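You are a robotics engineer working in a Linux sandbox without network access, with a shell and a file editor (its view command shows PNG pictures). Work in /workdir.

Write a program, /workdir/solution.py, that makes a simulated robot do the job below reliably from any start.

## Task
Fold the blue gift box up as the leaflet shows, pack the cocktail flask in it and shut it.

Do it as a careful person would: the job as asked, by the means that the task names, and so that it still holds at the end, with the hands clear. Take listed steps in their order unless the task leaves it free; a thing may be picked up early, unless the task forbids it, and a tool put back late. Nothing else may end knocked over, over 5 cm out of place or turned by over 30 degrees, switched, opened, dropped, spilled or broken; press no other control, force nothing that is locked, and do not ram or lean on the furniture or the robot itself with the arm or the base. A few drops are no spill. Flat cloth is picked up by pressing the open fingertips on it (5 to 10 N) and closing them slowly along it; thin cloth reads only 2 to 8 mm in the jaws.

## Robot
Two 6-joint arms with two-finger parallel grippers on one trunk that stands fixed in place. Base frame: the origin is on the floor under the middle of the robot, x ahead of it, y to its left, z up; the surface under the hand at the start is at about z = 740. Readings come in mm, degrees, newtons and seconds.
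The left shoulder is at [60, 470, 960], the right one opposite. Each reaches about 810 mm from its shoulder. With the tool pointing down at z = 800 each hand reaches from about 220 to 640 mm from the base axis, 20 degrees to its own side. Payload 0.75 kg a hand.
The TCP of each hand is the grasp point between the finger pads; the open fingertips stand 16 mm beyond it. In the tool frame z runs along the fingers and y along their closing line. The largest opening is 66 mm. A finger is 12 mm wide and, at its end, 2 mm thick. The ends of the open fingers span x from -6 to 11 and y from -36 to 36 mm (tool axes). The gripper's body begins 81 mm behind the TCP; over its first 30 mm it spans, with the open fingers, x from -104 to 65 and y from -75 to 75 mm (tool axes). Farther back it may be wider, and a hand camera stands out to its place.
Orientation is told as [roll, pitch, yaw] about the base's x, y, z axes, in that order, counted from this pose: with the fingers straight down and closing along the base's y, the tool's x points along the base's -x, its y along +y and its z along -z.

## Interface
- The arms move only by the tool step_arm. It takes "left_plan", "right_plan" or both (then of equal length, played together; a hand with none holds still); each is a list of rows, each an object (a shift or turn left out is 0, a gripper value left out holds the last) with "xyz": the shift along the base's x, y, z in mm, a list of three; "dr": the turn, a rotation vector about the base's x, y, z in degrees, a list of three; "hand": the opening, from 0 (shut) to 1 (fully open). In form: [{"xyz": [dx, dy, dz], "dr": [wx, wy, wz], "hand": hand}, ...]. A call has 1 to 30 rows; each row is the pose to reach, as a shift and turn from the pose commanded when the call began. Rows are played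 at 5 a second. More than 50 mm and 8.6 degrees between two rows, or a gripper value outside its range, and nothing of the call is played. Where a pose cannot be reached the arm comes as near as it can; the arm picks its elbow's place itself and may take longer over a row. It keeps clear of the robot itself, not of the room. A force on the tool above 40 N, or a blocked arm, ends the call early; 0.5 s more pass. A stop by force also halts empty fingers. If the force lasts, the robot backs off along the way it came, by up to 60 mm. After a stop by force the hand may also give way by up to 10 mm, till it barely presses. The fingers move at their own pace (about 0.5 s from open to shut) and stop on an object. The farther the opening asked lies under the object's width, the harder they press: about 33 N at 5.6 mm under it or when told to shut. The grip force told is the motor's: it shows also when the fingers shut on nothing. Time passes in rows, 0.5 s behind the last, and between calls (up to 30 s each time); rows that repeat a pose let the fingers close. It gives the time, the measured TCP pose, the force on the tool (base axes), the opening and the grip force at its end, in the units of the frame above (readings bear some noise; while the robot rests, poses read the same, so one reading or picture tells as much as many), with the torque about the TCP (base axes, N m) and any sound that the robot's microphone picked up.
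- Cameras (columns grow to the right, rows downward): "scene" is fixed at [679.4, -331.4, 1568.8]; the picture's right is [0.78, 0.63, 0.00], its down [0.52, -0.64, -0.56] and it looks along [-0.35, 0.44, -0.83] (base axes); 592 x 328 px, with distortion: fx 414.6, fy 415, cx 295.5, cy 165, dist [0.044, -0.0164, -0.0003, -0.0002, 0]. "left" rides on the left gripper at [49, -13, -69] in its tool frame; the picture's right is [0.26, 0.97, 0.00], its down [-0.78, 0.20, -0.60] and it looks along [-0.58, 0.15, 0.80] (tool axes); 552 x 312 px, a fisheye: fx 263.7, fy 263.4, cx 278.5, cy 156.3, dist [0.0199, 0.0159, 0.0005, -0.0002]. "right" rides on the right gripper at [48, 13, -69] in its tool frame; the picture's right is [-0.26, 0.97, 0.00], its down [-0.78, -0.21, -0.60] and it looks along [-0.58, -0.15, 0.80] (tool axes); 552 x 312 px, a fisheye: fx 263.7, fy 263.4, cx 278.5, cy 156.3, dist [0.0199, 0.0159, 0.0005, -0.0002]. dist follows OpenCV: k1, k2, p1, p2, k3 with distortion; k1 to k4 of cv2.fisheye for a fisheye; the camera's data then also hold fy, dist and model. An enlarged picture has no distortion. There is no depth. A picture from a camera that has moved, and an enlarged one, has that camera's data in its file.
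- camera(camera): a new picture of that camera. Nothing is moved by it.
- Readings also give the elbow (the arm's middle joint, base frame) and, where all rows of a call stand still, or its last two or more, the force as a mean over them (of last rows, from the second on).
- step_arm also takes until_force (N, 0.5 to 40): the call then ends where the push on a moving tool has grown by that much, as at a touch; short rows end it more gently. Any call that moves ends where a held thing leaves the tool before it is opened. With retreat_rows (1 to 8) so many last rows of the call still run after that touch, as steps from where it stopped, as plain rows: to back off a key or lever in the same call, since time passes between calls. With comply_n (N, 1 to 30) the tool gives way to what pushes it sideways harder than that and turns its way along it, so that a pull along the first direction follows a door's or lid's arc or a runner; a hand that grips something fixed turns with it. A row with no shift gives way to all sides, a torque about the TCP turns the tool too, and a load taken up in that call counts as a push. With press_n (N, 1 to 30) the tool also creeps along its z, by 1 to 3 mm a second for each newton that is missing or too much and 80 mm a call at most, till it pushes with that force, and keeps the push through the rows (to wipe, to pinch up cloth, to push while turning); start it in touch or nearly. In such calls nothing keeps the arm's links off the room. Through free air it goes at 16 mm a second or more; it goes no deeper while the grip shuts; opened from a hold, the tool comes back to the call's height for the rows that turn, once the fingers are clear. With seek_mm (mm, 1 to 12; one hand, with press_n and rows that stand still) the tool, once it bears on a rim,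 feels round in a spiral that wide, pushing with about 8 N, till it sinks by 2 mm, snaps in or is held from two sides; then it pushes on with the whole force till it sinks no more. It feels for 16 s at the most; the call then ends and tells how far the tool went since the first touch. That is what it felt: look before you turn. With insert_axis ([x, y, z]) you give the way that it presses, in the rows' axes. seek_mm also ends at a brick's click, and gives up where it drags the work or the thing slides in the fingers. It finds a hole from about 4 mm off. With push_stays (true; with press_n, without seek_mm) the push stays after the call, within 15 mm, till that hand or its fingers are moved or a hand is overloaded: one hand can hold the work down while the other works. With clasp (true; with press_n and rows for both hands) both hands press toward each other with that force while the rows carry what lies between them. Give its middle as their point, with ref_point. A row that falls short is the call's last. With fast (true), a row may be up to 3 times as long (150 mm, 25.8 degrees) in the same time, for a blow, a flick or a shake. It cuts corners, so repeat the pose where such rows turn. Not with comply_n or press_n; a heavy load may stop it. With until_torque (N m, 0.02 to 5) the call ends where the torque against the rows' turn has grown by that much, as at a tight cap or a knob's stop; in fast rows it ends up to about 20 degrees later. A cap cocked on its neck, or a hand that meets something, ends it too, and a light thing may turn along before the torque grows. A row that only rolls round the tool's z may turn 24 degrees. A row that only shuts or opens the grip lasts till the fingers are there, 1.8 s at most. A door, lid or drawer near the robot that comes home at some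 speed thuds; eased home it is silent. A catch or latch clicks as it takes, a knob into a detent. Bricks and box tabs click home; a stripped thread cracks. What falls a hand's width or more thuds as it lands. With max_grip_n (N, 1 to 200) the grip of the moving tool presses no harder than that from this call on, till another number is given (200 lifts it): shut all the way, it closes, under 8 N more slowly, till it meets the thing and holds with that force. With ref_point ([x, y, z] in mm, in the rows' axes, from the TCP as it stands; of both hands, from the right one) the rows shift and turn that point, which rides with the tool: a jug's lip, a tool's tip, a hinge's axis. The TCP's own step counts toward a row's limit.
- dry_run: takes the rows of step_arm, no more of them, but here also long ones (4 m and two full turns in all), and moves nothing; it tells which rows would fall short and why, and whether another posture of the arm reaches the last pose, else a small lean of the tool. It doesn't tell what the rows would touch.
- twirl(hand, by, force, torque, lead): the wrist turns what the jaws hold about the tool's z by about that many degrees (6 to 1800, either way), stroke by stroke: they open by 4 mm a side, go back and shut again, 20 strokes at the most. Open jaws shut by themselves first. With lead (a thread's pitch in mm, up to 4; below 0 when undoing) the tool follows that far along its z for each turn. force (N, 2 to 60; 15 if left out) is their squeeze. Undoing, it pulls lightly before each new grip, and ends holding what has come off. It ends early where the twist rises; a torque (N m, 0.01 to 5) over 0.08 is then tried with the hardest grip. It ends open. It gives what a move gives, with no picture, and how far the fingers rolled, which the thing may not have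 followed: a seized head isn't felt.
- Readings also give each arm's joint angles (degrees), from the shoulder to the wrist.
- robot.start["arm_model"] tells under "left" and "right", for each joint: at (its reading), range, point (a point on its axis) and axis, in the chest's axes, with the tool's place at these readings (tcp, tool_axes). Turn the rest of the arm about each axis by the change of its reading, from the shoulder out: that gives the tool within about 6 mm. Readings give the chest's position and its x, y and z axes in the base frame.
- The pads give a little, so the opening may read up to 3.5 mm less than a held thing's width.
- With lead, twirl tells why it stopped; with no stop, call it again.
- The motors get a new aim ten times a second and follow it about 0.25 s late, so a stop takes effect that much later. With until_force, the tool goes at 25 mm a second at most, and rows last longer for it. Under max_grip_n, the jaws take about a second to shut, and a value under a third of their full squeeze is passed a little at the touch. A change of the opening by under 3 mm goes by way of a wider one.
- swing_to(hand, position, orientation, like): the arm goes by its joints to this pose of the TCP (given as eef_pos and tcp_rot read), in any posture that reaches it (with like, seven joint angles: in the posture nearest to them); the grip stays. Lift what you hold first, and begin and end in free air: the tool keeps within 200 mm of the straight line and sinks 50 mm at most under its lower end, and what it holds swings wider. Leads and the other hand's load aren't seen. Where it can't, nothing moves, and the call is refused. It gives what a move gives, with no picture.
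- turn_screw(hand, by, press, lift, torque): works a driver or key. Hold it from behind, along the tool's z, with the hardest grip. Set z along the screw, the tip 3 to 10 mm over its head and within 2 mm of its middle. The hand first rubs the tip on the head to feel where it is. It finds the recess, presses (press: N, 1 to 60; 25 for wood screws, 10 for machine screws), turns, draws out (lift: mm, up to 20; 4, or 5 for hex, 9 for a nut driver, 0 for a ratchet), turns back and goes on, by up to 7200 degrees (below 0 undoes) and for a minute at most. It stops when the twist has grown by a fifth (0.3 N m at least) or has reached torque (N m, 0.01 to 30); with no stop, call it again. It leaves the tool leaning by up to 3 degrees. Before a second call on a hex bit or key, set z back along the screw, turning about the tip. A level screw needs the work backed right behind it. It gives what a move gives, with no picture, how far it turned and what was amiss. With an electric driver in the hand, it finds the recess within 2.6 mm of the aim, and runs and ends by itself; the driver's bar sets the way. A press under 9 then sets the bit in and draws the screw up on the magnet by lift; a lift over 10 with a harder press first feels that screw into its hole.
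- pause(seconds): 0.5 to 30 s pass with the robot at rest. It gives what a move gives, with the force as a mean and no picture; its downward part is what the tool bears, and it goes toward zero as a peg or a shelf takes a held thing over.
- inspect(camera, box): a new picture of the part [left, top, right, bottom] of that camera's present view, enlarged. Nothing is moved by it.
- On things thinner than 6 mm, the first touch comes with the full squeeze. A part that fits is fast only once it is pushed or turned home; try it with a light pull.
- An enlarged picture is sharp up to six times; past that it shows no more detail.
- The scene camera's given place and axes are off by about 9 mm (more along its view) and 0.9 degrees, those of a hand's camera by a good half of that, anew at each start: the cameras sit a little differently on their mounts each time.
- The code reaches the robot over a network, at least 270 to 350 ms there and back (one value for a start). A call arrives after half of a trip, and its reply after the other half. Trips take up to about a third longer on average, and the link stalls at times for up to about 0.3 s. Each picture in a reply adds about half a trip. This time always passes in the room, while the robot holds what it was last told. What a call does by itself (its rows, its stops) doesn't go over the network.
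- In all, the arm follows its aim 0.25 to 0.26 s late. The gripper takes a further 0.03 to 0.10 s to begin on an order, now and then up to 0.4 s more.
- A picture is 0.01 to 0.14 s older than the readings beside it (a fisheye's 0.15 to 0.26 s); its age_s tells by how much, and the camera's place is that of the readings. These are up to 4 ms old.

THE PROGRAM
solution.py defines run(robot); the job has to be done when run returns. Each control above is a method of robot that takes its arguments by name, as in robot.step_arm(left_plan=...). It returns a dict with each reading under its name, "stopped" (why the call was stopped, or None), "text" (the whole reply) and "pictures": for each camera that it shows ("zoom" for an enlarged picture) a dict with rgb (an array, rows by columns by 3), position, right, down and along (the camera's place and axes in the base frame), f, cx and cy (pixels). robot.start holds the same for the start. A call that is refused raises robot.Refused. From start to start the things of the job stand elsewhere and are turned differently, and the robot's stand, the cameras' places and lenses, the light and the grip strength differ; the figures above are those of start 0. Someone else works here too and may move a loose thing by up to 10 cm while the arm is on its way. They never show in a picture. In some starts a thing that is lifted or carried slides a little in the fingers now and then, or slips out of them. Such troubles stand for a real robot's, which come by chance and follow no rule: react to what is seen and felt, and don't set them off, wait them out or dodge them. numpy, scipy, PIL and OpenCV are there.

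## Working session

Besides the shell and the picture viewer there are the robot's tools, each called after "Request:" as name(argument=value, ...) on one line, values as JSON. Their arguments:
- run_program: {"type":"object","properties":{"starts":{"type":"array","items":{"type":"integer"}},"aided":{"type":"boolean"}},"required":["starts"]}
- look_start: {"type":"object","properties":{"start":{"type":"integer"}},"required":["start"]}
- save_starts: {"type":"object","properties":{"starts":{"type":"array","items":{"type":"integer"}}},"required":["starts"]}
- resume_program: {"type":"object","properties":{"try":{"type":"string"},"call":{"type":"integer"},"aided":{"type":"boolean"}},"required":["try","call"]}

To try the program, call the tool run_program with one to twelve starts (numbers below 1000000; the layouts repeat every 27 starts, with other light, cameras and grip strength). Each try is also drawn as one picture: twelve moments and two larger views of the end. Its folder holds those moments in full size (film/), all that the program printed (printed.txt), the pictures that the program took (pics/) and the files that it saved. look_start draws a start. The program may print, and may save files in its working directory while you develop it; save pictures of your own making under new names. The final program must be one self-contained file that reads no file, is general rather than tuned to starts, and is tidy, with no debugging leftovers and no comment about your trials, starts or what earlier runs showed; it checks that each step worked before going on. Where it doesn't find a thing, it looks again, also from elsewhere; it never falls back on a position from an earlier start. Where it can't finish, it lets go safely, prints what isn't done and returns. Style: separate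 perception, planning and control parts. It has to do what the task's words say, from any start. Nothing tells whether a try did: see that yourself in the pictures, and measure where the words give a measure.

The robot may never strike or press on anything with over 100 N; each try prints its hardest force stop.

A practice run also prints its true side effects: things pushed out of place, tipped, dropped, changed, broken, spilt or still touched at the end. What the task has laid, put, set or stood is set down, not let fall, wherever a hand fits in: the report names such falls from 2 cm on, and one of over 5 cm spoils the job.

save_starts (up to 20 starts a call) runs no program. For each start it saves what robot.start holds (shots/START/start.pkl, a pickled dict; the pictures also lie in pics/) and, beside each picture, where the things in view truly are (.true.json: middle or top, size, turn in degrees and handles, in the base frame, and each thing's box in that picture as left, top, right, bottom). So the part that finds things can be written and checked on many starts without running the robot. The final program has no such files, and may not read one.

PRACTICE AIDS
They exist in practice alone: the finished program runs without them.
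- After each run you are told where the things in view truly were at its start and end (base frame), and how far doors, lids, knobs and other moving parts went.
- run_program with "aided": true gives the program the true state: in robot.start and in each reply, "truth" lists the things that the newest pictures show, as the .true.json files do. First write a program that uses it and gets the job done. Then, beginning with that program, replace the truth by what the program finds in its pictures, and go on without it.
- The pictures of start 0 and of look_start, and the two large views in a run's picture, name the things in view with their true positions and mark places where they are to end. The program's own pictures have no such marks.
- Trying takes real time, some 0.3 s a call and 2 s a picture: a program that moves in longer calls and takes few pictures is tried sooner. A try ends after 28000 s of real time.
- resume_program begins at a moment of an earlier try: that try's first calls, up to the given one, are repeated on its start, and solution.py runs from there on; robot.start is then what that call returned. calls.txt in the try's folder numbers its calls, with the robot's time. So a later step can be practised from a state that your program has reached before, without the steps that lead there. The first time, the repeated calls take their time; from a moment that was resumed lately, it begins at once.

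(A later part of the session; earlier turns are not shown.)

Request:
run_program(starts=[9,0,5,14,4,16,10,25], aided=true)

```text
start 9: the program ran to its end; ended at 959 s after 515 calls; force stops 0; side effects: none; picture: runs/074_start9/film.png
truly, at the start (base frame, mm): blue gift box middle [314.0, 98.0, 741.0], turned -86.0 degrees; cocktail flask middle [482.0, -138.0, 752.0], turned -127.0 degrees; blue gift box inside top [318.0, 98.0, 743.0], turned -86.0 degrees; blue gift box right inner wall middle [324.0, -73.0, 741.0], turned to 0.0 degrees (shut 90.0, open 0.0); blue gift box right wall top middle [322.0, -45.0, 741.0], turned to -0.0 degrees (shut 90.0, open 0.0); blue gift box right outer wall middle [321.0, -16.0, 741.0], turned to -0.0 degrees (shut 90.0, open 0.0); blue gift box left outer wall middle [307.0, 212.0, 741.0], turned to -0.0 degrees (shut 90.0, open 0.0); blue gift box right back ear middle [396.0, -5.0, 741.0], turned to 0.0 degrees (shut 90.0, open 0.0); blue gift box back wall middle [391.0, 102.0, 741.0], turned to -0.0 degrees (shut 90.0, open 0.0); blue gift box left back ear middle [382.0, 209.0, 741.0], turned to 0.0 degrees (shut 90.0, open 0.0); blue gift box left wall top middle [305.0, 240.0, 741.0], turned to -0.0 degrees (shut 90.0, open 0.0); blue gift box front wall middle [237.0, 93.0, 741.0], turned to 0.0 degrees (shut 90.0, open 0.0); blue gift box left front ear middle [231.0, 200.0, 741.0], turned to -0.0 degrees (shut 90.0, open 0.0); blue gift box right front ear middle [245.0, -14.0, 741.0], turned to -0.0 degrees (shut 90.0, open 0.0); blue gift box left inner wall middle [303.0, 268.0, 741.0], turned to 0.0 degrees (shut 90.0, open 0.0); blue gift box lid middle [466.0, 107.0,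 741.0], turned to -0.0 degrees (shut 90.0, open 0.0)
truly, at the end (base frame, mm): blue gift box middle [337.0, 61.0, 741.0], turned -87.0 degrees; cocktail flask middle [356.0, 59.0, 754.0], turned -86.0 degrees; blue gift box inside top [341.0, 62.0, 743.0], turned -87.0 degrees; blue gift box left lid wing middle [361.0, 141.0, 842.0], turned to 85.4 degrees (shut 90.0, open 0.0); blue gift box right lid wing middle [368.0, -15.0, 842.0], turned to 87.8 degrees (shut 90.0, open 0.0); blue gift box tuck flap middle [361.0, 62.0, 904.0], turned to 50.2 degrees (shut 90.0, open 0.0); blue gift box left wall top middle [333.0, 147.0, 793.0], turned to 84.7 degrees (shut 90.0, open 0.0); blue gift box right wall top middle [341.0, -24.0, 793.0], turned to 90.4 degrees (shut 90.0, open 0.0); blue gift box left outer wall middle [333.0, 150.0, 767.0], turned to 89.5 degrees (shut 90.0, open 0.0); blue gift box left inner wall middle [333.0, 143.0, 768.0], turned to 94.4 degrees (shut 90.0, open 0.0); blue gift box right outer wall middle [341.0, -27.0, 767.0], turned to 89.4 degrees (shut 90.0, open 0.0); blue gift box right inner wall middle [341.0, -20.0, 768.0], turned to 88.8 degrees (shut 90.0, open 0.0); blue gift box lid middle [383.0, 64.0, 842.0], turned to 3.8 degrees (shut 90.0, open 0.0); blue gift box left front ear middle [301.0, 145.0, 768.0], turned to 89.4 degrees (shut 90.0, open 0.0); blue gift box right front ear middle [309.0, -25.0, 768.0], turned to 89.4 degrees (shut 90.0, open 0.0); blue gift box back wall middle [388.0, 64.0, 767.0], turned to 91.1 degrees (shut 90.0, open 0.0)
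truly, parts that move: blue gift box right inner wall turns from 90 (shut) to 0 (open) degrees: 0 at the start, 0 to 109.8 on the way, 88.8 at the end; blue gift box right wall top turns from 90 (shut) to 0 (open) degrees: -0 at the start, -0 to 97.3 on the way, 90.4 at the end; blue gift box right outer wall turns from 90 (shut) to 0 (open) degrees: -0 at the start, -0.2 to 95.8 on the way, 89.4 at the end; blue gift box left outer wall turns from 90 (shut) to 0 (open) degrees: -0 at the start, -0.8 to 95 on the way, 89.5 at the end; blue gift box right back ear turns from 90 (shut) to 0 (open) degrees: 0 at the start, -7.1 to 137.8 on the way, 89.4 at the end; blue gift box back wall turns from 90 (shut) to 0 (open) degrees: -0 at the start, -0 to 139.5 on the way, 91.1 at the end; blue gift box left back ear turns from 90 (shut) to 0 (open) degrees: 0 at the start, -68.1 to 126.4 on the way, 89.4 at the end; blue gift box left wall top turns from 90 (shut) to 0 (open) degrees: -0 at the start, -0 to 95.5 on the way, 84.7 at the end
shut_lid Trouble: the lid did not stay shut 1833 s real

start 0: the program ran to its end; ended at 1014 s after 552 calls; force stops 0; side effects: none; picture: runs/074_start0/film.png
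truly, at the start (base frame, mm): blue gift box middle [323.0, 154.0, 741.0], turned -82.0 degrees; cocktail flask middle [499.0, -77.0, 752.0], turned 152.0 degrees; blue gift box inside top [327.0, 154.0, 743.0], turned -82.0 degrees; blue gift box left back ear middle [382.0, 271.0, 741.0], turned to 0.0 degrees (shut 90.0, open 0.0); blue gift box left lid wing middle [461.0, 270.0, 741.0], turned to 0.0 degrees (shut 90.0, open 0.0); blue gift box left outer wall middle [306.0, 266.0, 741.0], turned to -0.0 degrees (shut 90.0, open 0.0); leaflet middle [484.0, 506.0, 873.0], turned -38.0 degrees; blue gift box left wall top middle [302.0, 295.0, 741.0], turned to -0.0 degrees (shut 90.0, open 0.0); blue gift box left inner wall middle [298.0, 323.0, 741.0], turned to 0.0 degrees (shut 90.0, open 0.0); blue gift box back wall middle [399.0, 165.0, 741.0], turned to -0.0 degrees (shut 90.0, open 0.0); blue gift box right inner wall middle [348.0, -15.0, 741.0], turned to 0.0 degrees (shut 90.0, open 0.0); blue gift box right wall top middle [343.0, 12.0, 741.0], turned to -0.0 degrees (shut 90.0, open 0.0); blue gift box right front ear middle [263.0, 37.0, 741.0], turned to -0.0 degrees (shut 90.0, open 0.0); blue gift box lid middle [474.0, 176.0, 741.0], turned to -0.0 degrees (shut 90.0, open 0.0); blue gift box right outer wall middle [339.0, 41.0, 741.0], turned to -0.0 degrees (shut 90.0, open 0.0); blue gift box left front ear middle [232.0, 249.0, 741.0], turned to -0.0 degrees (shut 90.0, open 0.0)
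truly, at the end (base frame, mm): blue gift box middle [359.0, 82.0, 741.0], turned -94.0 degrees; cocktail flask middle [375.0, 85.0, 754.0], turned -96.0 degrees; blue gift box inside top [363.0, 82.0, 743.0], turned -94.0 degrees; blue gift box left lid wing middle [393.0, 158.0, 841.0], turned to 85.0 degrees (shut 90.0, open 0.0); blue gift box tuck flap middle [382.0, 80.0, 904.0], turned to 50.1 degrees (shut 90.0, open 0.0); blue gift box left wall top middle [366.0, 167.0, 793.0], turned to 81.9 degrees (shut 90.0, open 0.0); blue gift box right lid wing middle [381.0, 3.0, 841.0], turned to 89.2 degrees (shut 90.0, open 0.0); blue gift box left outer wall middle [366.0, 170.0, 767.0], turned to 89.5 degrees (shut 90.0, open 0.0); blue gift box left inner wall middle [365.0, 163.0, 769.0], turned to 97.2 degrees (shut 90.0, open 0.0); blue gift box left front ear middle [334.0, 169.0, 768.0], turned to 89.4 degrees (shut 90.0, open 0.0); blue gift box lid middle [405.0, 79.0, 842.0], turned to 4.0 degrees (shut 90.0, open 0.0); blue gift box right wall top middle [353.0, -3.0, 793.0], turned to 81.4 degrees (shut 90.0, open 0.0); leaflet middle [484.0, 506.0, 873.0], turned -38.0 degrees; blue gift box right outer wall middle [353.0, -6.0, 767.0], turned to 89.5 degrees (shut 90.0, open 0.0); blue gift box right inner wall middle [354.0, 1.0, 769.0], turned to 97.7 degrees (shut 90.0, open 0.0); blue gift box right front ear middle [322.0, -1.0, 768.0], turned to 89.4 degrees (shut 90.0, open 0.0)
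truly, parts that move: blue gift box left back ear turns from 90 (shut) to 0 (open) degrees: 0 at the start, -69 to 130.3 on the way, 89.4 at the end; blue gift box left lid wing turns from 90 (shut) to 0 (open) degrees: 0 at the start, -0.7 to 148.1 on the way, 85 at the end; blue gift box left outer wall turns from 90 (shut) to 0 (open) degrees: -0 at the start, -1.1 to 95 on the way, 89.5 at the end; blue gift box left wall top turns from 90 (shut) to 0 (open) degrees: -0 at the start, -0.1 to 97.6 on the way, 81.9 at the end; blue gift box left inner wall turns from 90 (shut) to 0 (open) degrees: 0 at the start, 0 to 110.1 on the way, 97.2 at the end; blue gift box back wall turns from 90 (shut) to 0 (open) degrees: -0 at the start, -0 to 139.5 on the way, 91.4 at the end; blue gift box right inner wall turns from 90 (shut) to 0 (open) degrees: 0 at the start, 0 to 111.3 on the way, 97.7 at the end; blue gift box right wall top turns from 90 (shut) to 0 (open) degrees: -0 at the start, -0 to 98.3 on the way, 81.4 at the end
shut_lid Trouble: the lid did not stay shut 2002 s real

start 5: the program ran to its end; ended at 321 s after 189 calls; force stops 7, the hardest at 40 N; side effects: none; picture: runs/074_start5/film.png
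truly, at the start (base frame, mm): blue gift box middle [441.0, 75.0, 741.0], turned 52.0 degrees; cocktail flask middle [349.0, -243.0, 752.0], turned 48.0 degrees; blue gift box inside top [437.0, 78.0, 743.0], turned 52.0 degrees; blue gift box lid middle [320.0, 169.0, 741.0], turned to -0.0 degrees (shut 90.0, open 0.0); blue gift box back wall middle [379.0, 123.0, 741.0], turned to -0.0 degrees (shut 90.0, open 0.0); blue gift box tuck flap middle [263.0, 213.0, 741.0], turned to -0.0 degrees (shut 90.0, open 0.0); blue gift box left lid wing middle [261.0, 94.0, 741.0], turned to 0.0 degrees (shut 90.0, open 0.0); blue gift box right lid wing middle [378.0, 245.0, 741.0], turned to 0.0 degrees (shut 90.0, open 0.0); blue gift box left back ear middle [315.0, 37.0, 741.0], turned to 0.0 degrees (shut 90.0, open 0.0); blue gift box right back ear middle [446.0, 206.0, 741.0], turned to 0.0 degrees (shut 90.0, open 0.0); blue gift box left inner wall middle [336.0, -60.0, 741.0], turned to 0.0 degrees (shut 90.0, open 0.0); blue gift box left wall top middle [353.0, -38.0, 741.0], turned to -0.0 degrees (shut 90.0, open 0.0); blue gift box left outer wall middle [371.0, -15.0, 741.0], turned to -0.0 degrees (shut 90.0, open 0.0); blue gift box left front ear middle [435.0, -56.0, 741.0], turned to -0.0 degrees (shut 90.0, open 0.0); blue gift box right outer wall middle [510.0, 166.0, 741.0], turned to -0.0 degrees (shut 90.0, open 0.0); blue gift box right wall top middle [528.0, 188.0, 741.0], turned to -0.0 degrees (shut 90.0, open 0.0)
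truly, at the end (base frame, mm): blue gift box middle [439.0, 90.0, 742.0], turned 32.0 degrees; cocktail flask middle [349.0, -243.0, 752.0], turned 48.0 degrees; blue gift box inside top [437.0, 93.0, 743.0], turned 32.0 degrees; blue gift box tuck flap middle [320.0, 279.0, 742.0], turned to -0.0 degrees (shut 90.0, open 0.0); blue gift box lid middle [358.0, 219.0, 742.0], turned to -0.0 degrees (shut 90.0, open 0.0); blue gift box right lid wing middle [438.0, 270.0, 742.0], turned to 0.0 degrees (shut 90.0, open 0.0); blue gift box left lid wing middle [277.0, 168.0, 742.0], turned to 0.0 degrees (shut 90.0, open 0.0); blue gift box back wall middle [398.0, 155.0, 741.0], turned to 0.0 degrees (shut 90.0, open 0.0); blue gift box right back ear middle [490.0, 211.0, 742.0], turned to 0.0 degrees (shut 90.0, open 0.0); blue gift box left back ear middle [308.0, 96.0, 742.0], turned to 0.1 degrees (shut 90.0, open 0.0); blue gift box left front ear middle [389.0, -31.0, 742.0], turned to 0.0 degrees (shut 90.0, open 0.0); blue gift box right outer wall middle [536.0, 151.0, 742.0], turned to 0.0 degrees (shut 90.0, open 0.0); blue gift box left outer wall middle [343.0, 29.0, 742.0], turned to 0.0 degrees (shut 90.0, open 0.0); blue gift box right wall top middle [560.0, 166.0, 742.0], turned to -0.2 degrees (shut 90.0, open 0.0); blue gift box left wall top middle [319.0, 13.0, 742.0], turned to 0.0 degrees (shut 90.0, open 0.0); blue gift box right inner wall middle [584.0, 181.0, 742.0], turned to 0.2 degrees (shut 90.0, open 0.0)
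truly, parts that move: blue gift box lid turns from 90 (shut) to 0 (open) degrees: -0 at the start, -0 to -0 on the way, -0 at the end; blue gift box back wall turns from 90 (shut) to 0 (open) degrees: -0 at the start, -0 to -0 on the way, 0 at the end; blue gift box tuck flap turns from 90 (shut) to 0 (open) degrees: -0 at the start, -0 to -0 on the way, -0 at the end; blue gift box left lid wing turns from 90 (shut) to 0 (open) degrees: 0 at the start, 0 to 0 on the way, 0 at the end; blue gift box right lid wing turns from 90 (shut) to 0 (open) degrees: 0 at the start, 0 to 0 on the way, 0 at the end; blue gift box left back ear turns from 90 (shut) to 0 (open) degrees: 0 at the start, 0 to 0.1 on the way, 0.1 at the end; blue gift box right back ear turns from 90 (shut) to 0 (open) degrees: 0 at the start, 0 to 0 on the way, 0 at the end; blue gift box left inner wall turns from 90 (shut) to 0 (open) degrees: 0 at the start, 0 to 0 on the way, -0 at the end
raise_wall_back Trouble: the box could not be slid to a good place 584 s real

start 14: the program ran to its end; ended at 291 s after 174 calls; force stops 0; side effects: none; picture: runs/074_start14/film.png
truly, at the start (base frame, mm): blue gift box middle [423.0, 28.0, 741.0], turned -24.0 degrees; cocktail flask middle [571.0, -138.0, 752.0], turned 176.0 degrees; blue gift box inside top [425.0, 31.0, 743.0], turned -24.0 degrees; blue gift box left back ear middle [357.0, 141.0, 741.0], turned to 0.0 degrees (shut 90.0, open 0.0); blue gift box left outer wall middle [319.0, 75.0, 741.0], turned to -0.0 degrees (shut 90.0, open 0.0); blue gift box left wall top middle [293.0, 87.0, 741.0], turned to -0.0 degrees (shut 90.0, open 0.0); blue gift box left inner wall middle [267.0, 98.0, 741.0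], turned to 0.0 degrees (shut 90.0, open 0.0); blue gift box left lid wing middle [400.0, 207.0, 741.0], turned to 0.0 degrees (shut 90.0, open 0.0); blue gift box left front ear middle [294.0, 3.0, 741.0], turned to -0.0 degrees (shut 90.0, open 0.0); blue gift box back wall middle [455.0, 98.0, 741.0], turned to -0.0 degrees (shut 90.0, open 0.0); blue gift box lid middle [486.0, 166.0, 741.0], turned to -0.0 degrees (shut 90.0, open 0.0); blue gift box front wall middle [391.0, -42.0, 741.0], turned to 0.0 degrees (shut 90.0, open 0.0); blue gift box tuck flap middle [516.0, 232.0, 741.0], turned to -0.0 degrees (shut 90.0, open 0.0); blue gift box right back ear middle [552.0, 52.0, 741.0], turned to 0.0 degrees (shut 90.0, open 0.0); blue gift box right outer wall middle [527.0, -19.0, 741.0], turned to -0.0 degrees (shut 90.0, open 0.0); blue gift box right lid wing middle [573.0, 128.0, 741.0], turned to 0.0 degrees (shut 90.0, open 0.0)
truly, at the end (base frame, mm): blue gift box middle [389.0, 101.0, 742.0], turned -66.0 degrees; cocktail flask middle [581.0, -158.0, 752.0], turned -148.0 degrees; blue gift box inside top [393.0, 103.0, 743.0], turned -66.0 degrees; blue gift box left inner wall middle [319.0, 257.0, 742.0], turned to -0.0 degrees (shut 90.0, open 0.0); blue gift box left wall top middle [331.0, 232.0, 742.0], turned to 0.0 degrees (shut 90.0, open 0.0); blue gift box left outer wall middle [342.0, 205.0, 742.0], turned to 0.0 degrees (shut 90.0, open 0.0); blue gift box left front ear middle [276.0, 168.0, 742.0], turned to 0.0 degrees (shut 90.0, open 0.0); blue gift box left back ear middle [414.0, 230.0, 742.0], turned to 0.0 degrees (shut 90.0, open 0.0); leaflet middle [535.0, 456.0, 873.0], turned -44.0 degrees; blue gift box left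 lid wing middle [490.0, 251.0, 742.0], turned to 0.1 degrees (shut 90.0, open 0.0); blue gift box front wall middle [319.0, 70.0, 742.0], turned to -0.0 degrees (shut 90.0, open 0.0); blue gift box back wall middle [459.0, 133.0, 741.0], turned to -0.0 degrees (shut 90.0, open 0.0); blue gift box right front ear middle [364.0, -27.0, 742.0], turned to 0.0 degrees (shut 90.0, open 0.0); blue gift box right inner wall middle [459.0, -55.0, 742.0], turned to -0.0 degrees (shut 90.0, open 0.0); blue gift box lid middle [528.0, 163.0, 742.0], turned to 0.0 degrees (shut 90.0, open 0.0); blue gift box right wall top middle [447.0, -29.0, 742.0], turned to -0.0 degrees (shut 90.0, open 0.0)
truly, parts that move: blue gift box left back ear turns from 90 (shut) to 0 (open) degrees: 0 at the start, 0 to 0 on the way, 0 at the end; blue gift box left outer wall turns from 90 (shut) to 0 (open) degrees: -0 at the start, -0 to -0 on the way, 0 at the end; blue gift box left wall top turns from 90 (shut) to 0 (open) degrees: -0 at the start, -0 to -0 on the way, 0 at the end; blue gift box left inner wall turns from 90 (shut) to 0 (open) degrees: 0 at the start, 0 to 0 on the way, -0 at the end; blue gift box left lid wing turns from 90 (shut) to 0 (open) degrees: 0 at the start, 0 to 0.1 on the way, 0.1 at the end; blue gift box left front ear turns from 90 (shut) to 0 (open) degrees: -0 at the start, -0 to -0 on the way, 0 at the end; blue gift box back wall turns from 90 (shut) to 0 (open) degrees: -0 at the start, -0 to 0.1 on the way, -0 at the end; blue gift box lid turns from 90 (shut) to 0 (open) degrees: -0 at the start, -0 to -0 on the way, 0 at the end
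raise_wall_back Trouble: the box could not be slid to a good place 511 s real

start 4: the program ran to its end; ended at 468 s after 234 calls; force stops 1, the hardest at 40 N; side effects: w box left front ear is still touched; picture: runs/074_start4/film.png
truly, at the start (base frame, mm): blue gift box middle [302.0, 90.0, 741.0], turned -64.0 degrees; cocktail flask middle [333.0, -138.0, 752.0], turned 9.0 degrees; blue gift box inside top [305.0, 92.0, 743.0], turned -64.0 degrees; blue gift box left lid wing middle [397.0, 243.0, 741.0], turned to 0.0 degrees (shut 90.0, open 0.0); blue gift box right inner wall middle [377.0, -63.0, 741.0], turned to 0.0 degrees (shut 90.0, open 0.0); blue gift box right wall top middle [364.0, -38.0, 741.0], turned to -0.0 degrees (shut 90.0, open 0.0); blue gift box right front ear middle [281.0, -39.0, 741.0], turned to -0.0 degrees (shut 90.0, open 0.0); blue gift box tuck flap middle [503.0, 189.0, 741.0], turned to -0.0 degrees (shut 90.0, open 0.0); blue gift box right outer wall middle [352.0, -12.0, 741.0], turned to -0.0 degrees (shut 90.0, open 0.0); blue gift box lid middle [439.0, 157.0, 741.0], turned to -0.0 degrees (shut 90.0, open 0.0); blue gift box left back ear middle [322.0, 220.0, 741.0], turned to 0.0 degrees (shut 90.0, open 0.0); blue gift box right back ear middle [417.0, 27.0, 741.0], turned to 0.0 degrees (shut 90.0, open 0.0); blue gift box back wall middle [371.0, 124.0, 741.0], turned to -0.0 degrees (shut 90.0, open 0.0); leaflet middle [648.0, 83.0, 873.0], turned -109.0 degrees; blue gift box front wall middle [233.0, 57.0, 741.0], turned to 0.0 degrees (shut 90.0, open 0.0); blue gift box left outer wall middle [251.0, 193.0, 741.0], turned to -0.0 degrees (shut 90.0, open 0.0)
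truly, at the end (base frame, mm): blue gift box middle [442.0, 81.0, 742.0], turned -106.0 degrees; cocktail flask middle [337.0, -202.0, 752.0], turned -2.0 degrees; blue gift box inside top [446.0, 80.0, 743.0], turned -106.0 degrees; blue gift box left front ear middle [397.0, 198.0, 758.0], turned to 48.6 degrees (shut 90.0, open 0.0); blue gift box back wall middle [497.0, 65.0, 767.0], turned to 76.9 degrees (shut 90.0, open 0.0); blue gift box right outer wall middle [410.0, -28.0, 742.0], turned to 0.6 degrees (shut 90.0, open 0.0); blue gift box right back ear middle [467.0, -38.0, 765.0], turned to -1.1 degrees (shut 90.0, open 0.0); blue gift box front wall middle [368.0, 103.0, 742.0], turned to -0.0 degrees (shut 90.0, open 0.0); blue gift box left outer wall middle [474.0, 191.0, 742.0], turned to 0.4 degrees (shut 90.0, open 0.0); blue gift box left wall top middle [482.0, 218.0, 742.0], turned to 0.4 degrees (shut 90.0, open 0.0); blue gift box right front ear middle [339.0, 0.0, 742.0], turned to 0.6 degrees (shut 90.0, open 0.0); blue gift box right wall top middle [402.0, -56.0, 742.0], turned to 0.0 degrees (shut 90.0, open 0.0); blue gift box left inner wall middle [490.0, 245.0, 743.0], turned to 0.6 degrees (shut 90.0, open 0.0); blue gift box lid middle [514.0, 60.0, 840.0], turned to -1.2 degrees (shut 90.0, open 0.0); blue gift box right lid wing middle [488.0, -31.0, 840.0], turned to 0.3 degrees (shut 90.0, open 0.0); blue gift box right inner wall middle [394.0, -83.0, 742.0], turned to 0.0 degrees (shut 90.0, open 0.0)
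truly, parts that move: blue gift box left lid wing turns from 90 (shut) to 0 (open) degrees: 0 at the start, 0 to 0.6 on the way, 0.5 at the end; blue gift box right inner wall turns from 90 (shut) to 0 (open) degrees: 0 at the start, 0 to 0.4 on the way, 0 at the end; blue gift box right wall top turns from 90 (shut) to 0 (open) degrees: -0 at the start, -0.4 to -0 on the way, 0 at the end; blue gift box right front ear turns from 90 (shut) to 0 (open) degrees: -0 at the start, -0 to 0.6 on the way, 0.6 at the end; blue gift box tuck flap turns from 90 (shut) to 0 (open) degrees: -0 at the start, -1 to 0.1 on the way, -1 at the end; blue gift box right outer wall turns from 90 (shut) to 0 (open) degrees: -0 at the start, -0.1 to 0.6 on the way, 0.6 at the end; blue gift box lid turns from 90 (shut) to 0 (open) degrees: -0 at the start, -1.3 to 0.2 on the way, -1.2 at the end; blue gift box left back ear turns from 90 (shut) to 0 (open) degrees: 0 at the start, -69 to 57.1 on the way, -28 at the end
raise_wall_front Trouble: the left hand met something 828 s real

start 16: the program ran to its end; ended at 880 s after 442 calls; force stops 0; side effects: w box left side is still touched; w box left inner is still touched; picture: runs/074_start16/film.png
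truly, at the start (base frame, mm): blue gift box middle [351.0, 129.0, 741.0], turned -80.0 degrees; cocktail flask middle [499.0, -113.0, 752.0], turned -14.0 degrees; blue gift box inside top [355.0, 130.0, 743.0], turned -80.0 degrees; blue gift box right inner wall middle [381.0, -39.0, 741.0], turned to 0.0 degrees (shut 90.0, open 0.0); blue gift box left outer wall middle [331.0, 241.0, 741.0], turned to -0.0 degrees (shut 90.0, open 0.0); blue gift box left back ear middle [406.0, 248.0, 741.0], turned to 0.0 degrees (shut 90.0, open 0.0); blue gift box back wall middle [427.0, 143.0, 741.0], turned to -0.0 degrees (shut 90.0, open 0.0); blue gift box left wall top middle [325.0, 270.0, 741.0], turned to -0.0 degrees (shut 90.0, open 0.0); blue gift box right wall top middle [376.0, -12.0, 741.0], turned to -0.0 degrees (shut 90.0, open 0.0); blue gift box left inner wall middle [320.0, 297.0, 741.0], turned to 0.0 degrees (shut 90.0, open 0.0); blue gift box left front ear middle [257.0, 221.0, 741.0], turned to -0.0 degrees (shut 90.0, open 0.0); blue gift box front wall middle [275.0, 115.0, 741.0], turned to 0.0 degrees (shut 90.0, open 0.0); blue gift box right outer wall middle [371.0, 17.0, 741.0], turned to -0.0 degrees (shut 90.0, open 0.0); blue gift box left lid wing middle [485.0, 250.0, 741.0], turned to 0.0 degrees (shut 90.0, open 0.0); blue gift box lid middle [501.0, 156.0, 741.0], turned to -0.0 degrees (shut 90.0, open 0.0); blue gift box right back ear middle [444.0, 37.0, 741.0], turned to 0.0 degrees (shut 90.0, open 0.0)
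truly, at the end (base frame, mm): blue gift box middle [410.0, 56.0, 741.0], turned -84.0 degrees; cocktail flask middle [417.0, 57.0, 754.0], turned 95.0 degrees; blue gift box inside top [414.0, 57.0, 743.0], turned -84.0 degrees; blue gift box left wall top middle [401.0, 141.0, 793.0], turned to 82.6 degrees (shut 90.0, open 0.0); blue gift box left front ear middle [369.0, 138.0, 768.0], turned to 89.4 degrees (shut 90.0, open 0.0); blue gift box left inner wall middle [402.0, 138.0, 769.0], turned to 97.9 degrees (shut 90.0, open 0.0); blue gift box left outer wall middle [401.0, 144.0, 767.0], turned to 89.5 degrees (shut 90.0, open 0.0); blue gift box left back ear middle [434.0, 145.0, 768.0], turned to 89.4 degrees (shut 90.0, open 0.0); blue gift box front wall middle [356.0, 51.0, 766.0], turned to 82.9 degrees (shut 90.0, open 0.0); blue gift box left lid wing middle [466.0, 158.0, 842.0], turned to -0.3 degrees (shut 90.0, open 0.0); blue gift box back wall middle [465.0, 62.0, 767.0], turned to 82.7 degrees (shut 90.0, open 0.0); blue gift box lid middle [475.0, 63.0, 841.0], turned to -1.6 degrees (shut 90.0, open 0.0); blue gift box right inner wall middle [419.0, -25.0, 769.0], turned to 95.7 degrees (shut 90.0, open 0.0); blue gift box right wall top middle [419.0, -28.0, 793.0], turned to 83.4 degrees (shut 90.0, open 0.0); blue gift box right front ear middle [387.0, -32.0, 768.0], turned to 89.3 degrees (shut 90.0, open 0.0); blue gift box right outer wall middle [420.0, -32.0, 767.0], turned to 89.4 degrees (shut 90.0, open 0.0)
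truly, parts that move: blue gift box right inner wall turns from 90 (shut) to 0 (open) degrees: 0 at the start, 0 to 112.3 on the way, 95.7 at the end; blue gift box left outer wall turns from 90 (shut) to 0 (open) degrees: -0 at the start, -1.4 to 94.6 on the way, 89.5 at the end; blue gift box left back ear turns from 90 (shut) to 0 (open) degrees: 0 at the start, -70.3 to 132.7 on the way, 89.4 at the end; blue gift box back wall turns from 90 (shut) to 0 (open) degrees: -0 at the start, -0 to 139 on the way, 82.7 at the end; blue gift box left wall top turns from 90 (shut) to 0 (open) degrees: -0 at the start, -0 to 95.8 on the way, 82.6 at the end; blue gift box right wall top turns from 90 (shut) to 0 (open) degrees: -0 at the start, -0 to 97.6 on the way, 83.4 at the end; blue gift box left inner wall turns from 90 (shut) to 0 (open) degrees: 0 at the start, 0 to 110.7 on the way, 97.9 at the end; blue gift box left front ear turns from 90 (shut) to 0 (open) degrees: -0 at the start, -30.1 to 146 on the way, 89.4 at the end
fold_wings Trouble: the right lid wing did not stay in 1748 s real

start 10: the program ran to its end; ended at 633 s after 320 calls; force stops 0; side effects: none; picture: runs/074_start10/film.png
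truly, at the start (base frame, mm): blue gift box middle [313.0, 168.0, 741.0], turned -38.0 degrees; cocktail flask middle [553.0, 86.0, 752.0], turned 171.0 degrees; blue gift box inside top [315.0, 171.0, 743.0], turned -38.0 degrees; blue gift box right front ear middle [351.0, 42.0, 741.0], turned to -0.0 degrees (shut 90.0, open 0.0); blue gift box left lid wing middle [332.0, 347.0, 741.0], turned to 0.0 degrees (shut 90.0, open 0.0); blue gift box tuck flap middle [451.0, 345.0, 741.0], turned to -0.0 degrees (shut 90.0, open 0.0); blue gift box lid middle [407.0, 288.0, 741.0], turned to -0.0 degrees (shut 90.0, open 0.0); blue gift box front wall middle [266.0, 107.0, 741.0], turned to 0.0 degrees (shut 90.0, open 0.0); leaflet middle [620.0, 385.0, 873.0], turned -43.0 degrees; blue gift box left back ear middle [275.0, 293.0, 741.0], turned to 0.0 degrees (shut 90.0, open 0.0); blue gift box right outer wall middle [403.0, 98.0, 741.0], turned to -0.0 degrees (shut 90.0, open 0.0); blue gift box right wall top middle [426.0, 80.0, 741.0], turned to -0.0 degrees (shut 90.0, open 0.0); blue gift box back wall middle [360.0, 229.0, 741.0], turned to -0.0 degrees (shut 90.0, open 0.0); blue gift box right inner wall middle [448.0, 63.0, 741.0], turned to 0.0 degrees (shut 90.0, open 0.0); blue gift box right lid wing middle [482.0, 230.0, 741.0], turned to 0.0 degrees (shut 90.0, open 0.0); blue gift box left front ear middle [182.0, 174.0, 741.0], turned to -0.0 degrees (shut 90.0, open 0.0)
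truly, at the end (base frame, mm): blue gift box middle [443.0, 53.0, 742.0], turned -103.0 degrees; cocktail flask middle [561.0, -100.0, 752.0], turned -122.0 degrees; blue gift box inside top [447.0, 52.0, 743.0], turned -103.0 degrees; blue gift box left lid wing middle [540.0, 128.0, 841.0], turned to 0.4 degrees (shut 90.0, open 0.0); blue gift box left front ear middle [394.0, 175.0, 743.0], turned to 0.6 degrees (shut 90.0, open 0.0); blue gift box left inner wall middle [482.0, 220.0, 743.0], turned to 0.5 degrees (shut 90.0, open 0.0); blue gift box left wall top middle [475.0, 192.0, 743.0], turned to 0.3 degrees (shut 90.0, open 0.0); blue gift box left outer wall middle [469.0, 164.0, 742.0], turned to 0.1 degrees (shut 90.0, open 0.0); blue gift box left back ear middle [533.0, 139.0, 763.0], turned to -29.7 degrees (shut 90.0, open 0.0); blue gift box tuck flap middle [536.0, 31.0, 909.0], turned to -0.0 degrees (shut 90.0, open 0.0); blue gift box lid middle [518.0, 35.0, 839.0], turned to -0.3 degrees (shut 90.0, open 0.0); blue gift box front wall middle [368.0, 71.0, 742.0], turned to 0.3 degrees (shut 90.0, open 0.0); blue gift box back wall middle [499.0, 40.0, 767.0], turned to 75.4 degrees (shut 90.0, open 0.0); leaflet middle [620.0, 385.0, 873.0], turned -43.0 degrees; blue gift box right lid wing middle [496.0, -58.0, 840.0], turned to 0.4 degrees (shut 90.0, open 0.0); blue gift box right front ear middle [345.0, -34.0, 742.0], turned to 0.9 degrees (shut 90.0, open 0.0)
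truly, parts that move: blue gift box right front ear turns from 90 (shut) to 0 (open) degrees: -0 at the start, -0 to 0.9 on the way, 0.9 at the end; blue gift box left lid wing turns from 90 (shut) to 0 (open) degrees: 0 at the start, 0 to 0.5 on the way, 0.4 at the end; blue gift box tuck flap turns from 90 (shut) to 0 (open) degrees: -0 at the start, -0 to -0 on the way, -0 at the end; blue gift box lid turns from 90 (shut) to 0 (open) degrees: -0 at the start, -0.4 to 0.2 on the way, -0.3 at the end; blue gift box front wall turns from 90 (shut) to 0 (open) degrees: 0 at the start, 0 to 0.6 on the way, 0.3 at the end; blue gift box left back ear turns from 90 (shut) to 0 (open) degrees: 0 at the start, -67.8 to 54.9 on the way, -29.7 at the end; blue gift box right outer wall turns from 90 (shut) to 0 (open) degrees: -0 at the start, -0.1 to 0.3 on the way, 0.3 at the end; blue gift box right wall top turns from 90 (shut) to 0 (open) degrees: -0 at the start, -0.3 to -0 on the way, -0.1 at the end
raise_wall_front Trouble: the front wall did not stay up 1182 s real

start 25: the program ran to its end; ended at 738 s after 374 calls; force stops 1, the hardest at 40 N; side effects: none; picture: runs/074_start25/film.png
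truly, at the start (base frame, mm): blue gift box middle [365.0, 58.0, 741.0], turned -31.0 degrees; cocktail flask middle [637.0, 93.0, 752.0], turned -133.0 degrees; blue gift box inside top [367.0, 61.0, 743.0], turned -31.0 degrees; blue gift box left lid wing middle [363.0, 238.0, 741.0], turned to 0.0 degrees (shut 90.0, open 0.0); blue gift box lid middle [444.0, 188.0, 741.0], turned to -0.0 degrees (shut 90.0, open 0.0); blue gift box tuck flap middle [482.0, 249.0, 741.0], turned to -0.0 degrees (shut 90.0, open 0.0); blue gift box left back ear middle [313.0, 178.0, 741.0], turned to 0.0 degrees (shut 90.0, open 0.0); blue gift box back wall middle [405.0, 124.0, 741.0], turned to -0.0 degrees (shut 90.0, open 0.0); blue gift box right front ear middle [417.0, -62.0, 741.0], turned to -0.0 degrees (shut 90.0, open 0.0); blue gift box front wall middle [325.0, -8.0, 741.0], turned to 0.0 degrees (shut 90.0, open 0.0); leaflet middle [544.0, 420.0, 873.0], turned -36.0 degrees; blue gift box right lid wing middle [526.0, 139.0, 741.0], turned to 0.0 degrees (shut 90.0, open 0.0); blue gift box left outer wall middle [268.0, 117.0, 741.0], turned to -0.0 degrees (shut 90.0, open 0.0); blue gift box left wall top middle [243.0, 132.0, 741.0], turned to -0.0 degrees (shut 90.0, open 0.0); blue gift box right outer wall middle [463.0, -1.0, 741.0], turned to -0.0 degrees (shut 90.0, open 0.0); blue gift box right back ear middle [496.0, 67.0, 741.0], turned to 0.0 degrees (shut 90.0, open 0.0)
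truly, at the end (base frame, mm): blue gift box middle [470.0, 57.0, 743.0], turned -98.0 degrees; cocktail flask middle [578.0, -104.0, 752.0], turned -144.0 degrees; blue gift box inside top [474.0, 57.0, 745.0], turned -98.0 degrees; blue gift box left lid wing middle [578.0, 137.0, 836.0], turned to 0.7 degrees (shut 90.0, open 0.0); blue gift box left inner wall middle [493.0, 227.0, 747.0], turned to 0.8 degrees (shut 90.0, open 0.0); blue gift box left wall top middle [490.0, 199.0, 746.0], turned to 0.6 degrees (shut 90.0, open 0.0); blue gift box left front ear middle [410.0, 174.0, 746.0], turned to 0.5 degrees (shut 90.0, open 0.0); blue gift box left outer wall middle [486.0, 170.0, 745.0], turned to 0.3 degrees (shut 90.0, open 0.0); blue gift box left back ear middle [554.0, 152.0, 763.0], turned to -23.6 degrees (shut 90.0, open 0.0); blue gift box lid middle [565.0, 43.0, 834.0], turned to -0.3 degrees (shut 90.0, open 0.0); blue gift box tuck flap middle [596.0, 37.0, 898.0], turned to -0.0 degrees (shut 90.0, open 0.0); leaflet middle [544.0, 420.0, 873.0], turned -36.0 degrees; blue gift box front wall middle [394.0, 68.0, 744.0], turned to 1.2 degrees (shut 90.0, open 0.0); blue gift box back wall middle [532.0, 48.0, 766.0], turned to 64.0 degrees (shut 90.0, open 0.0); blue gift box right lid wing middle [552.0, -52.0, 833.0], turned to 0.6 degrees (shut 90.0, open 0.0); blue gift box right front ear middle [381.0, -39.0, 742.0], turned to 0.9 degrees (shut 90.0, open 0.0)
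truly, parts that move: blue gift box left lid wing turns from 90 (shut) to 0 (open) degrees: 0 at the start, 0 to 0.8 on the way, 0.7 at the end; blue gift box lid turns from 90 (shut) to 0 (open) degrees: -0 at the start, -0.7 to 0.2 on the way, -0.3 at the end; blue gift box tuck flap turns from 90 (shut) to 0 (open) degrees: -0 at the start, -0 to -0 on the way, -0 at the end; blue gift box left back ear turns from 90 (shut) to 0 (open) degrees: 0 at the start, -69.5 to 64.5 on the way, -23.6 at the end; blue gift box back wall turns from 90 (shut) to 0 (open) degrees: -0 at the start, -0 to 120.4 on the way, 64 at the end; blue gift box right front ear turns from 90 (shut) to 0 (open) degrees: -0 at the start, -0 to 1 on the way, 0.9 at the end; blue gift box front wall turns from 90 (shut) to 0 (open) degrees: 0 at the start, 0 to 2 on the way, 1.2 at the end; blue gift box right lid wing turns from 90 (shut) to 0 (open) degrees: 0 at the start, 0 to 0.8 on the way, 0.6 at the end
raise_wall_front Trouble: the front wall did not stay up 1318 s real
```

```bash
cd /workdir; grep -h "free cal\|calibrated\|leaflet" runs/074_start*/log.txt | cut -c1-75; grep -h "^==" runs/074_start9/log.txt; sed -n '/== shut_lid/,$p' runs/074_start9/log.txt | grep -v "^ \|Trace" | cut -c1-170
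```

```text
0 leaflet [488.1 509.9 -38.2] 0.83 flask [472.4 -63.1 151.7] 0.85  x=323 y=
free cal [-0.3 -4.3 -0.3]  0.95625 [-0.2 -0.1 -0.  -1.3 -0.8 -2.1 -6.5 -1.5
38 calibrated 0.96 [ 0.3  0.1  0.1 -1.3 -0.8 -1.9 -6.9 -2.1 -6.6  0.4  0.4 
38 leaflet [488.8 509.9 -39. ] 0.97 flask [497.9 -77.3 150.9] 0.95  
0 leaflet [612.1 376.2 -42.5] 0.98 flask [536.9  80.3 172.6] 0.56  x=313 y=
free cal [  -0.5   61.9 -120.5]  0.16071428571428573 [  0.2  -1.5   1.    1
38 calibrated 0.99 [ -1.9  -0.1   0.4   4.2  -1.7   0.8  -0.9   3.8   0.9  
38 leaflet [625.5 387.3 -44.1] 1.00 flask [550.1  85.4 171. ] 1.00  
0 leaflet [522.9 438.6 -42. ] 0.79 flask [ 563.8 -160.3  173.8] 0.65  x=423
free cal [ 4.4 -2.2 -0.2]  0.9772727272727273 [ 1.  -0.4  0.3 -3.6 -1.7  0.
40 calibrated 0.98 [ 0.9 -0.2  0.4 -3.7 -1.6  0.5  5.6 -1.  -2.  -0.6 -0.1 
40 leaflet [539.3 454.  -43.3] 0.96 flask [ 568.7 -138.1  175.2] 1.00  
0 leaflet [790.4 167.3 -86.4] 0.98 flask [ 495.7 -115.   -10.5] 0.97  x=351
free cal [1.9 0.9 0.3]  0.9607843137254902 [  0.    0.1  -0.3   0.2   0.3  
40 calibrated 0.96 [ -0.2   0.1  -0.2   0.2   0.3  -1.2   3.6   1.6 -10.4  
40 leaflet [781.2 155.8 -88.2] 0.67 flask [ 497.8 -111.9  -14.7] 0.94  
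0 leaflet [568.5 411.7 -36. ] 0.93 flask [ 656.    82.6 -134.8] 0.86  x=365
free cal [-1.1  5.6  0.5]  0.9870967741935484 [-0.1  0.7 -0.6  2.9  2.3 -1.
40 calibrated 0.99 [ -0.5   0.4  -0.8   2.9   2.1  -1.9   6.1  -0.5  -1.6  
40 leaflet [549.4 421.8 -35.3] 0.99 flask [ 636.5   93.7 -133.4] 0.99  
0 leaflet [ 648.    81.5 -105.9] 0.86 flask [ 341.3 -140.3    5.6] 0.64  x=
free cal [-2.2  0.8  0.1]  0.9772727272727273 [-0.1  0.1 -0.3  1.2  1.9 -0.
40 calibrated 0.98 [-0.1 -0.1 -0.3  1.3  1.9 -0.9 -6.9 -8.2 -0.5 -0.4 -0.3 
40 leaflet [ 647.8   79.9 -108.4] 0.69 flask [ 332.6 -135.8   11.4] 0.79  
0 leaflet [788.1  70.7 -81.3] 0.99 flask [ 335.6 -230.3   47.2] 0.79  x=441
free cal [-3.3  2.3  0.5]  0.959731543624161 [  1.4  -0.   -0.2  -2.5   2.7
40 calibrated 0.95 [ 1.4 -0.4 -0.4 -2.4  2.6  6.4 -3.2 -1.6 13.8 -0.1 -0.1 
40 leaflet [796.2  69.8 -81.5] 0.72 flask [ 350.8 -237.2   47.7] 0.59  
0 leaflet [766.7 222.5 -99. ] 0.75 flask [ 495.6 -141.7 -129.1] 0.53  x=314
free cal [ 3.6 -0.4 -0.8]  0.9857142857142858 [ 1.3  0.  -0.2 -4.4 -0.7  2.
40 calibrated 0.98 [ 1.3  0.2  0.  -4.6 -0.6  2.  -2.2  2.4 -0.1 -0.3  0.3 
40 leaflet [730.9 215.2 -94.8] 0.99 flask [ 481.2 -136.4 -128.4] 1.00  
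== survey call 0 t=0
== clear_table call 40 t=99
== raise_wall_back call 60 t=134
== raise_wall_front call 103 t=238
== prepare_side_left call 185 t=408
== raise_flap_left call 219 t=475
== prepare_side_right call 248 t=517
== raise_flap_right call 285 t=586
== lock_sides call 304 t=617
== pack_flask call 374 t=736
== fold_wings call 404 t=781
== shut_lid call 476 t=885
== shut_lid call 476 t=885
476 (18, -1) room 2  
480 LOOK slr [ 1.1  0.7 -0.2]  0.2s  
481 start l [ 79.  36. 240.] e[ 0.1 -0.7 -0.8] 0.3 F[-12.  10.  -4.] g44.0 
482 near l [ 68.  11. 164.] e[-0.8 -1.1 -0.8] 0.4 F[-1. -1.  3.] g44.0 
483 gripped l [ 70.  11. 163.] e[ 0.6 -1.4 -2.3] 0.2 F[ 6. -4.  6.] g2.0 
484 half l [ 43.  12. 156.] e[-1.8 -0.1 -3.1] 1.0 F[-0.  0. 15.] g2.0 l=8 tf=53 
485 folded l [ 48.  12. 145.] e[ 0.5 -0.5 -3.5] 0.8 F[-2.  2. 14.] g2.0 l=4 tf=104 x=410 
486 back l [ 49.  11. 158.] e[ 1.4 -0.6 -2.3] 0.8 F[ 0. -1. -7.] g2.0 l=2 tf=55 x=406 
487 free l [ 49.  11. 159.] e[ 1.7 -0.9 -1.3] 0.3 F[ 2. -2. -5.] g25.8 
488 off l [  1.  28. 195.] e[-1.2 -1.9 -0.4] 0.9 F[ 5. -9. -4.] g25.8 
492 LOOK slr [ 2.8 -0.7 -0.3] bw+8 l-9 tf-3 0.2s  
492 (20,) room 5  
496 LOOK slr [ 0.7 -0.1  0. ]  0.2s  
497 start l [ 68.  14. 212.] e[-0.7 -1.2 -1.9] 0.3 F[-13.  10.  -4.] g47.9 
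498 near l [ 61.   1. 177.] e[ 1.9 -1.  -0.6] 0.2 F[ 0. -0.  3.] g47.9 
499 down l [ 18.   3. 137.] e[ 1.6  2.9 -4.1] 0.6 F[  9. -10.   1.] g47.9 bw=91 l=11 tf=90 
500 down l [  7.   2. 116.] e[ 1.1  1.9 -4.5] 0.4 F[ 7. -6.  1.] g49.6 l=20 tf=105 
501 leaning l [ -0.   2. 106.] e[4.8 1.2 0.2] 0.3 F[ 5. -6.  0.] g51.0 l=25 tf=108 x=401 
502 leaning l [ 2.  1. 89.] e[7.1 1.2 2.5] 0.6 F[ 5. -6.  3.] g48.2 l=29 x=388 
504 entering l [13.  1. 74.] e[ 2.1  2.4 -0.8] 0.9 F[ 6. -9. -2.] g47.6 l=26 tf=65 x=368 y=53 
505 entered l [14.  1. 65.] e[4.2 2.1 1.3] 1.3 F[ 2. -0.  7.] g48.2 l=34 tf=72 
506 loose l [26.  1. 69.] e[ 2.   1.  -0.2] 0.9 F[-4.  5. 10.] g48.2 l=8 tf=84 x=348 h=2 
508 shut l [31. -2. 75.] e[ 9.5 -2.2 14.3] 2.4 F[ 5. -3. 30.] g47.3 l=-4 tf=89 
509 held l [31. -2. 75.] e[ 8.8 -2.1 14. ] 2.3 F[ 5. -3. 22.] g47.3 
510 off l [ 39.  15. 125.] e[-2.9  1.3 -3.3] 0.7 F[ 1. -1. -6.] g47.0 l=0 tf=50 x=339 y=61 h=4 t=2 
515 LOOK slr [ 1.4 -1.  -0.6] bw+3 l+76 tf+40 1.3s  l=4 x=337 t=0 
<run_path>.Trouble: the lid did not stay shut

END Trouble: the lid did not stay shut
```

```bash
cd /workdir; sed -n '/== raise_wall_back/,$p' runs/074_start5/log.txt | grep -v "^ \|Trace" | cut -c1-190 | head -32; echo; sed -n '/== raise_wall_back/,$p' runs/074_start14/log.txt | grep -v "^ \|Trace\|near\|start" | cut -c1-190 | head -30
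```

```text
== raise_wall_back call 55 t=121
56 (0, -186, (0, 30, 90), 66.0, 10) room 5  
59 LOOK sr [-0.5  0.3  0.1]  0.2s  
60 start l [   0. -159.   65.] e[ 0.4 -2.8 -0.3] 0.4 F[13. -1.  2.] g66.0 
61 near l [   1. -185.   13.] e[ 0.8  0.8 -1.3] 0.4 F[12.  1.  5.] g66.0 
62 touch l [  -1. -185.   12.] e[-3.   0.2  7.5] 0.9 F[-7.  0. 18.] g66.0 
66 slid to [322.  95.   4.] l [  -1. -185.   12.] e[-0.  -0.1  0.3] 0.2 F[-7.  0.  5.] g66.0 h=140 
75 LOOK slr [-105.    24.4 -128.6]  2.2s  
75 (0, -186, (0, 30, 90), 66.0, 10) room 5  
78 LOOK sr [-0.4  0.1  0.1]  0.1s  
79 start l [   1. -155.   61.] e[ 0.6  0.8 -3.6] 0.2 F[ 7. -0.  1.] g66.0 
80 near l [   0. -189.   14.] e[ 0.  -3.1 -0.2] 0.5 F[11. -0.  3.] g66.0 
81 touch l [  -0. -189.   11.] e[-1.5 -3.6  7.3] 0.4 F[-4. -0. 18.] g65.8 
85 slid to [322.  95.   4.] l [  -0. -189.   12.] e[0.1 0.1 0.2] 0.1 F[-9. -0.  6.] g66.0 y=77 
94 LOOK slr [-103.2   26.5 -128. ]  2.2s  
94 (0, -186, (0, 30, 90), 66.0, 10) room 5  
97 LOOK sr [-0.3 -0.2  0. ]  0.1s  
98 start l [  -1. -155.   64.] e[-0.5  0.6 -1. ] 0.4 F[14. -1.  2.] g66.0 
99 near l [   2. -187.   14.] e[ 1.5 -1.   0.3] 0.3 F[10. -0.  4.] g66.0 
100 touch l [   1. -187.   12.] e[-2.6 -2.3  7.5] 0.4 F[ 6. -1. 18.] g66.0 
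104 slid to [322.  95.   4.] l [  -0. -187.   12.] e[-0.  -0.1  0.3] 0.2 F[1. 1. 5.] g66.0 x=439 y=81 h=133 
113 LOOK slr [ -68.3    1.6 -113.3]  2.1s  
113 (0, -186, (0, 30, 90), 66.0, 10) room 5  
116 LOOK sr [-0.4  0.1  0.1]  0.1s  
117 start l [  -0. -155.   63.] e[-0.2  1.  -2.2] 0.3 F[8. 1. 2.] g66.0 
118 near l [   1. -187.   13.] e[ 0.6 -1.2 -1.4] 0.2 F[12.  3.  4.] g66.0 
119 touch l [  -0. -187.   12.] e[-2.5 -2.6  7.7] 0.4 F[ 6. -0. 17.] g66.0 
123 slid to [322.  95.   4.] l [  -0. -188.   12.] e[ 0.8  0.2 -0. ] 0.2 F[-7. -0.  5.] g66.0 
132 LOOK slr [ -97.1   40.1 -127.2]  1.8s  
132 (0, -186, (0, 30, 90), 66.0, 10) room 5  
135 LOOK sr [-0.   0.3  0.1]  0.1s  
136 start l [   2. -156.   62.] e[ 2.1 -0.4 -2.5] 0.5 F[13.  1.  2.] g66.0 

== raise_wall_back call 60 t=136
60 (0, 186, (0, -15, 90), 66.0, 10) room 5  
64 LOOK slr [ 0.1 -0.1 -0.1]  0.2s  
67 touch l [  1. 185.   2.] e[ 1.  -1.1 -2.1] 0.2 F[-1. -2.  3.] g66.0 
71 slid to [322.  95.   4.] l [ 84. 210.   5.] e[ 0.1 -0.4  0.3] 0.1 F[-1.  2.  2.] g66.0 x=393 y=68 h=43 
76 LOOK slr [ 0.3 -0.5  0.1]  1.1s  
77 (0, 186, (0, -15, 90), 66.0, 10) room 5  
81 LOOK slr [ 0.5 -0.2 -0.1]  0.2s  
84 touch l [  0. 190.   3.] e[ 0.1  3.7 -1.3] 0.5 F[0. 5. 6.] g66.0 
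88 slid to [322.  95.   4.] l [ 15. 205.   4.] e[-0.2 -0.2  0.1] 0.1 F[-0. -0.  2.] g66.0 y=93 h=28 
93 LOOK slr [ 0.3 -0.7 -0.2]  1.0s  
93 (0, 186, (0, 0, 90), 66.0, 10) room 5  
97 LOOK slr [ 0.3 -0.2 -0.2]  0.2s  
100 touch l [ -1. 187.   4.] e[-0.7  0.9  0.3] 0.2 F[ 1. -1.  3.] g66.0 
104 slid to [322.  95.   4.] l [ 10. 203.   4.] e[-0.1  0.1 -0.2] 0.2 F[-0.  1. -1.] g66.0 y=95 
109 LOOK slr [-0.1 -0.5 -0.1]  1.0s  
109 (0, 186, (0, 0, 90), 66.0, 10) room 5  
113 LOOK slr [ 0.3 -0.2 -0.2]  0.2s  
116 touch l [ -1. 187.   3.] e[-1.1  1.  -1.3] 0.4 F[-0. -2.  3.] g66.0 
120 slid to [322.  95.   4.] l [  6. 199.   4.] e[ 0.2 -1.4  0.3] 0.4 F[-0.  0.  0.] g66.0 x=391 y=98 h=25 
125 LOOK slr [ 0.1 -0.  -0.2]  1.0s  
126 (0, 186, (0, 0, 90), 66.0, 10) room 5  
130 LOOK slr [ 0.4  0.1 -0.2]  0.1s  
133 touch l [ -0. 189.   3.] e[-0.4  2.7 -1.1] 0.5 F[-1.  1.  3.] g66.0 
137 slid to [322.  95.   4.] l [  3. 200.   4.] e[ 0.4 -1.2  0.5] 0.3 F[-0.  0.  1.] g66.0 
142 LOOK slr [ 0.  -0.  -0.2]  1.0s  
142 (0, 186, (0, 0, 90), 66.0, 10) room 5  
146 LOOK slr [ 0.2  0.2 -0.2]  0.2s  
149 touch l [ -0. 186.   3.] e[-0.  -0.2 -1.4] 0.2 F[ 1. -2.  3.] g66.0 
153 slid to [322.  95.   4.] l [  1. 197.   4.] e[ 0.  -0.6 -0.2] 0.3 F[-0.  1. -1.] g66.0 y=100 
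```

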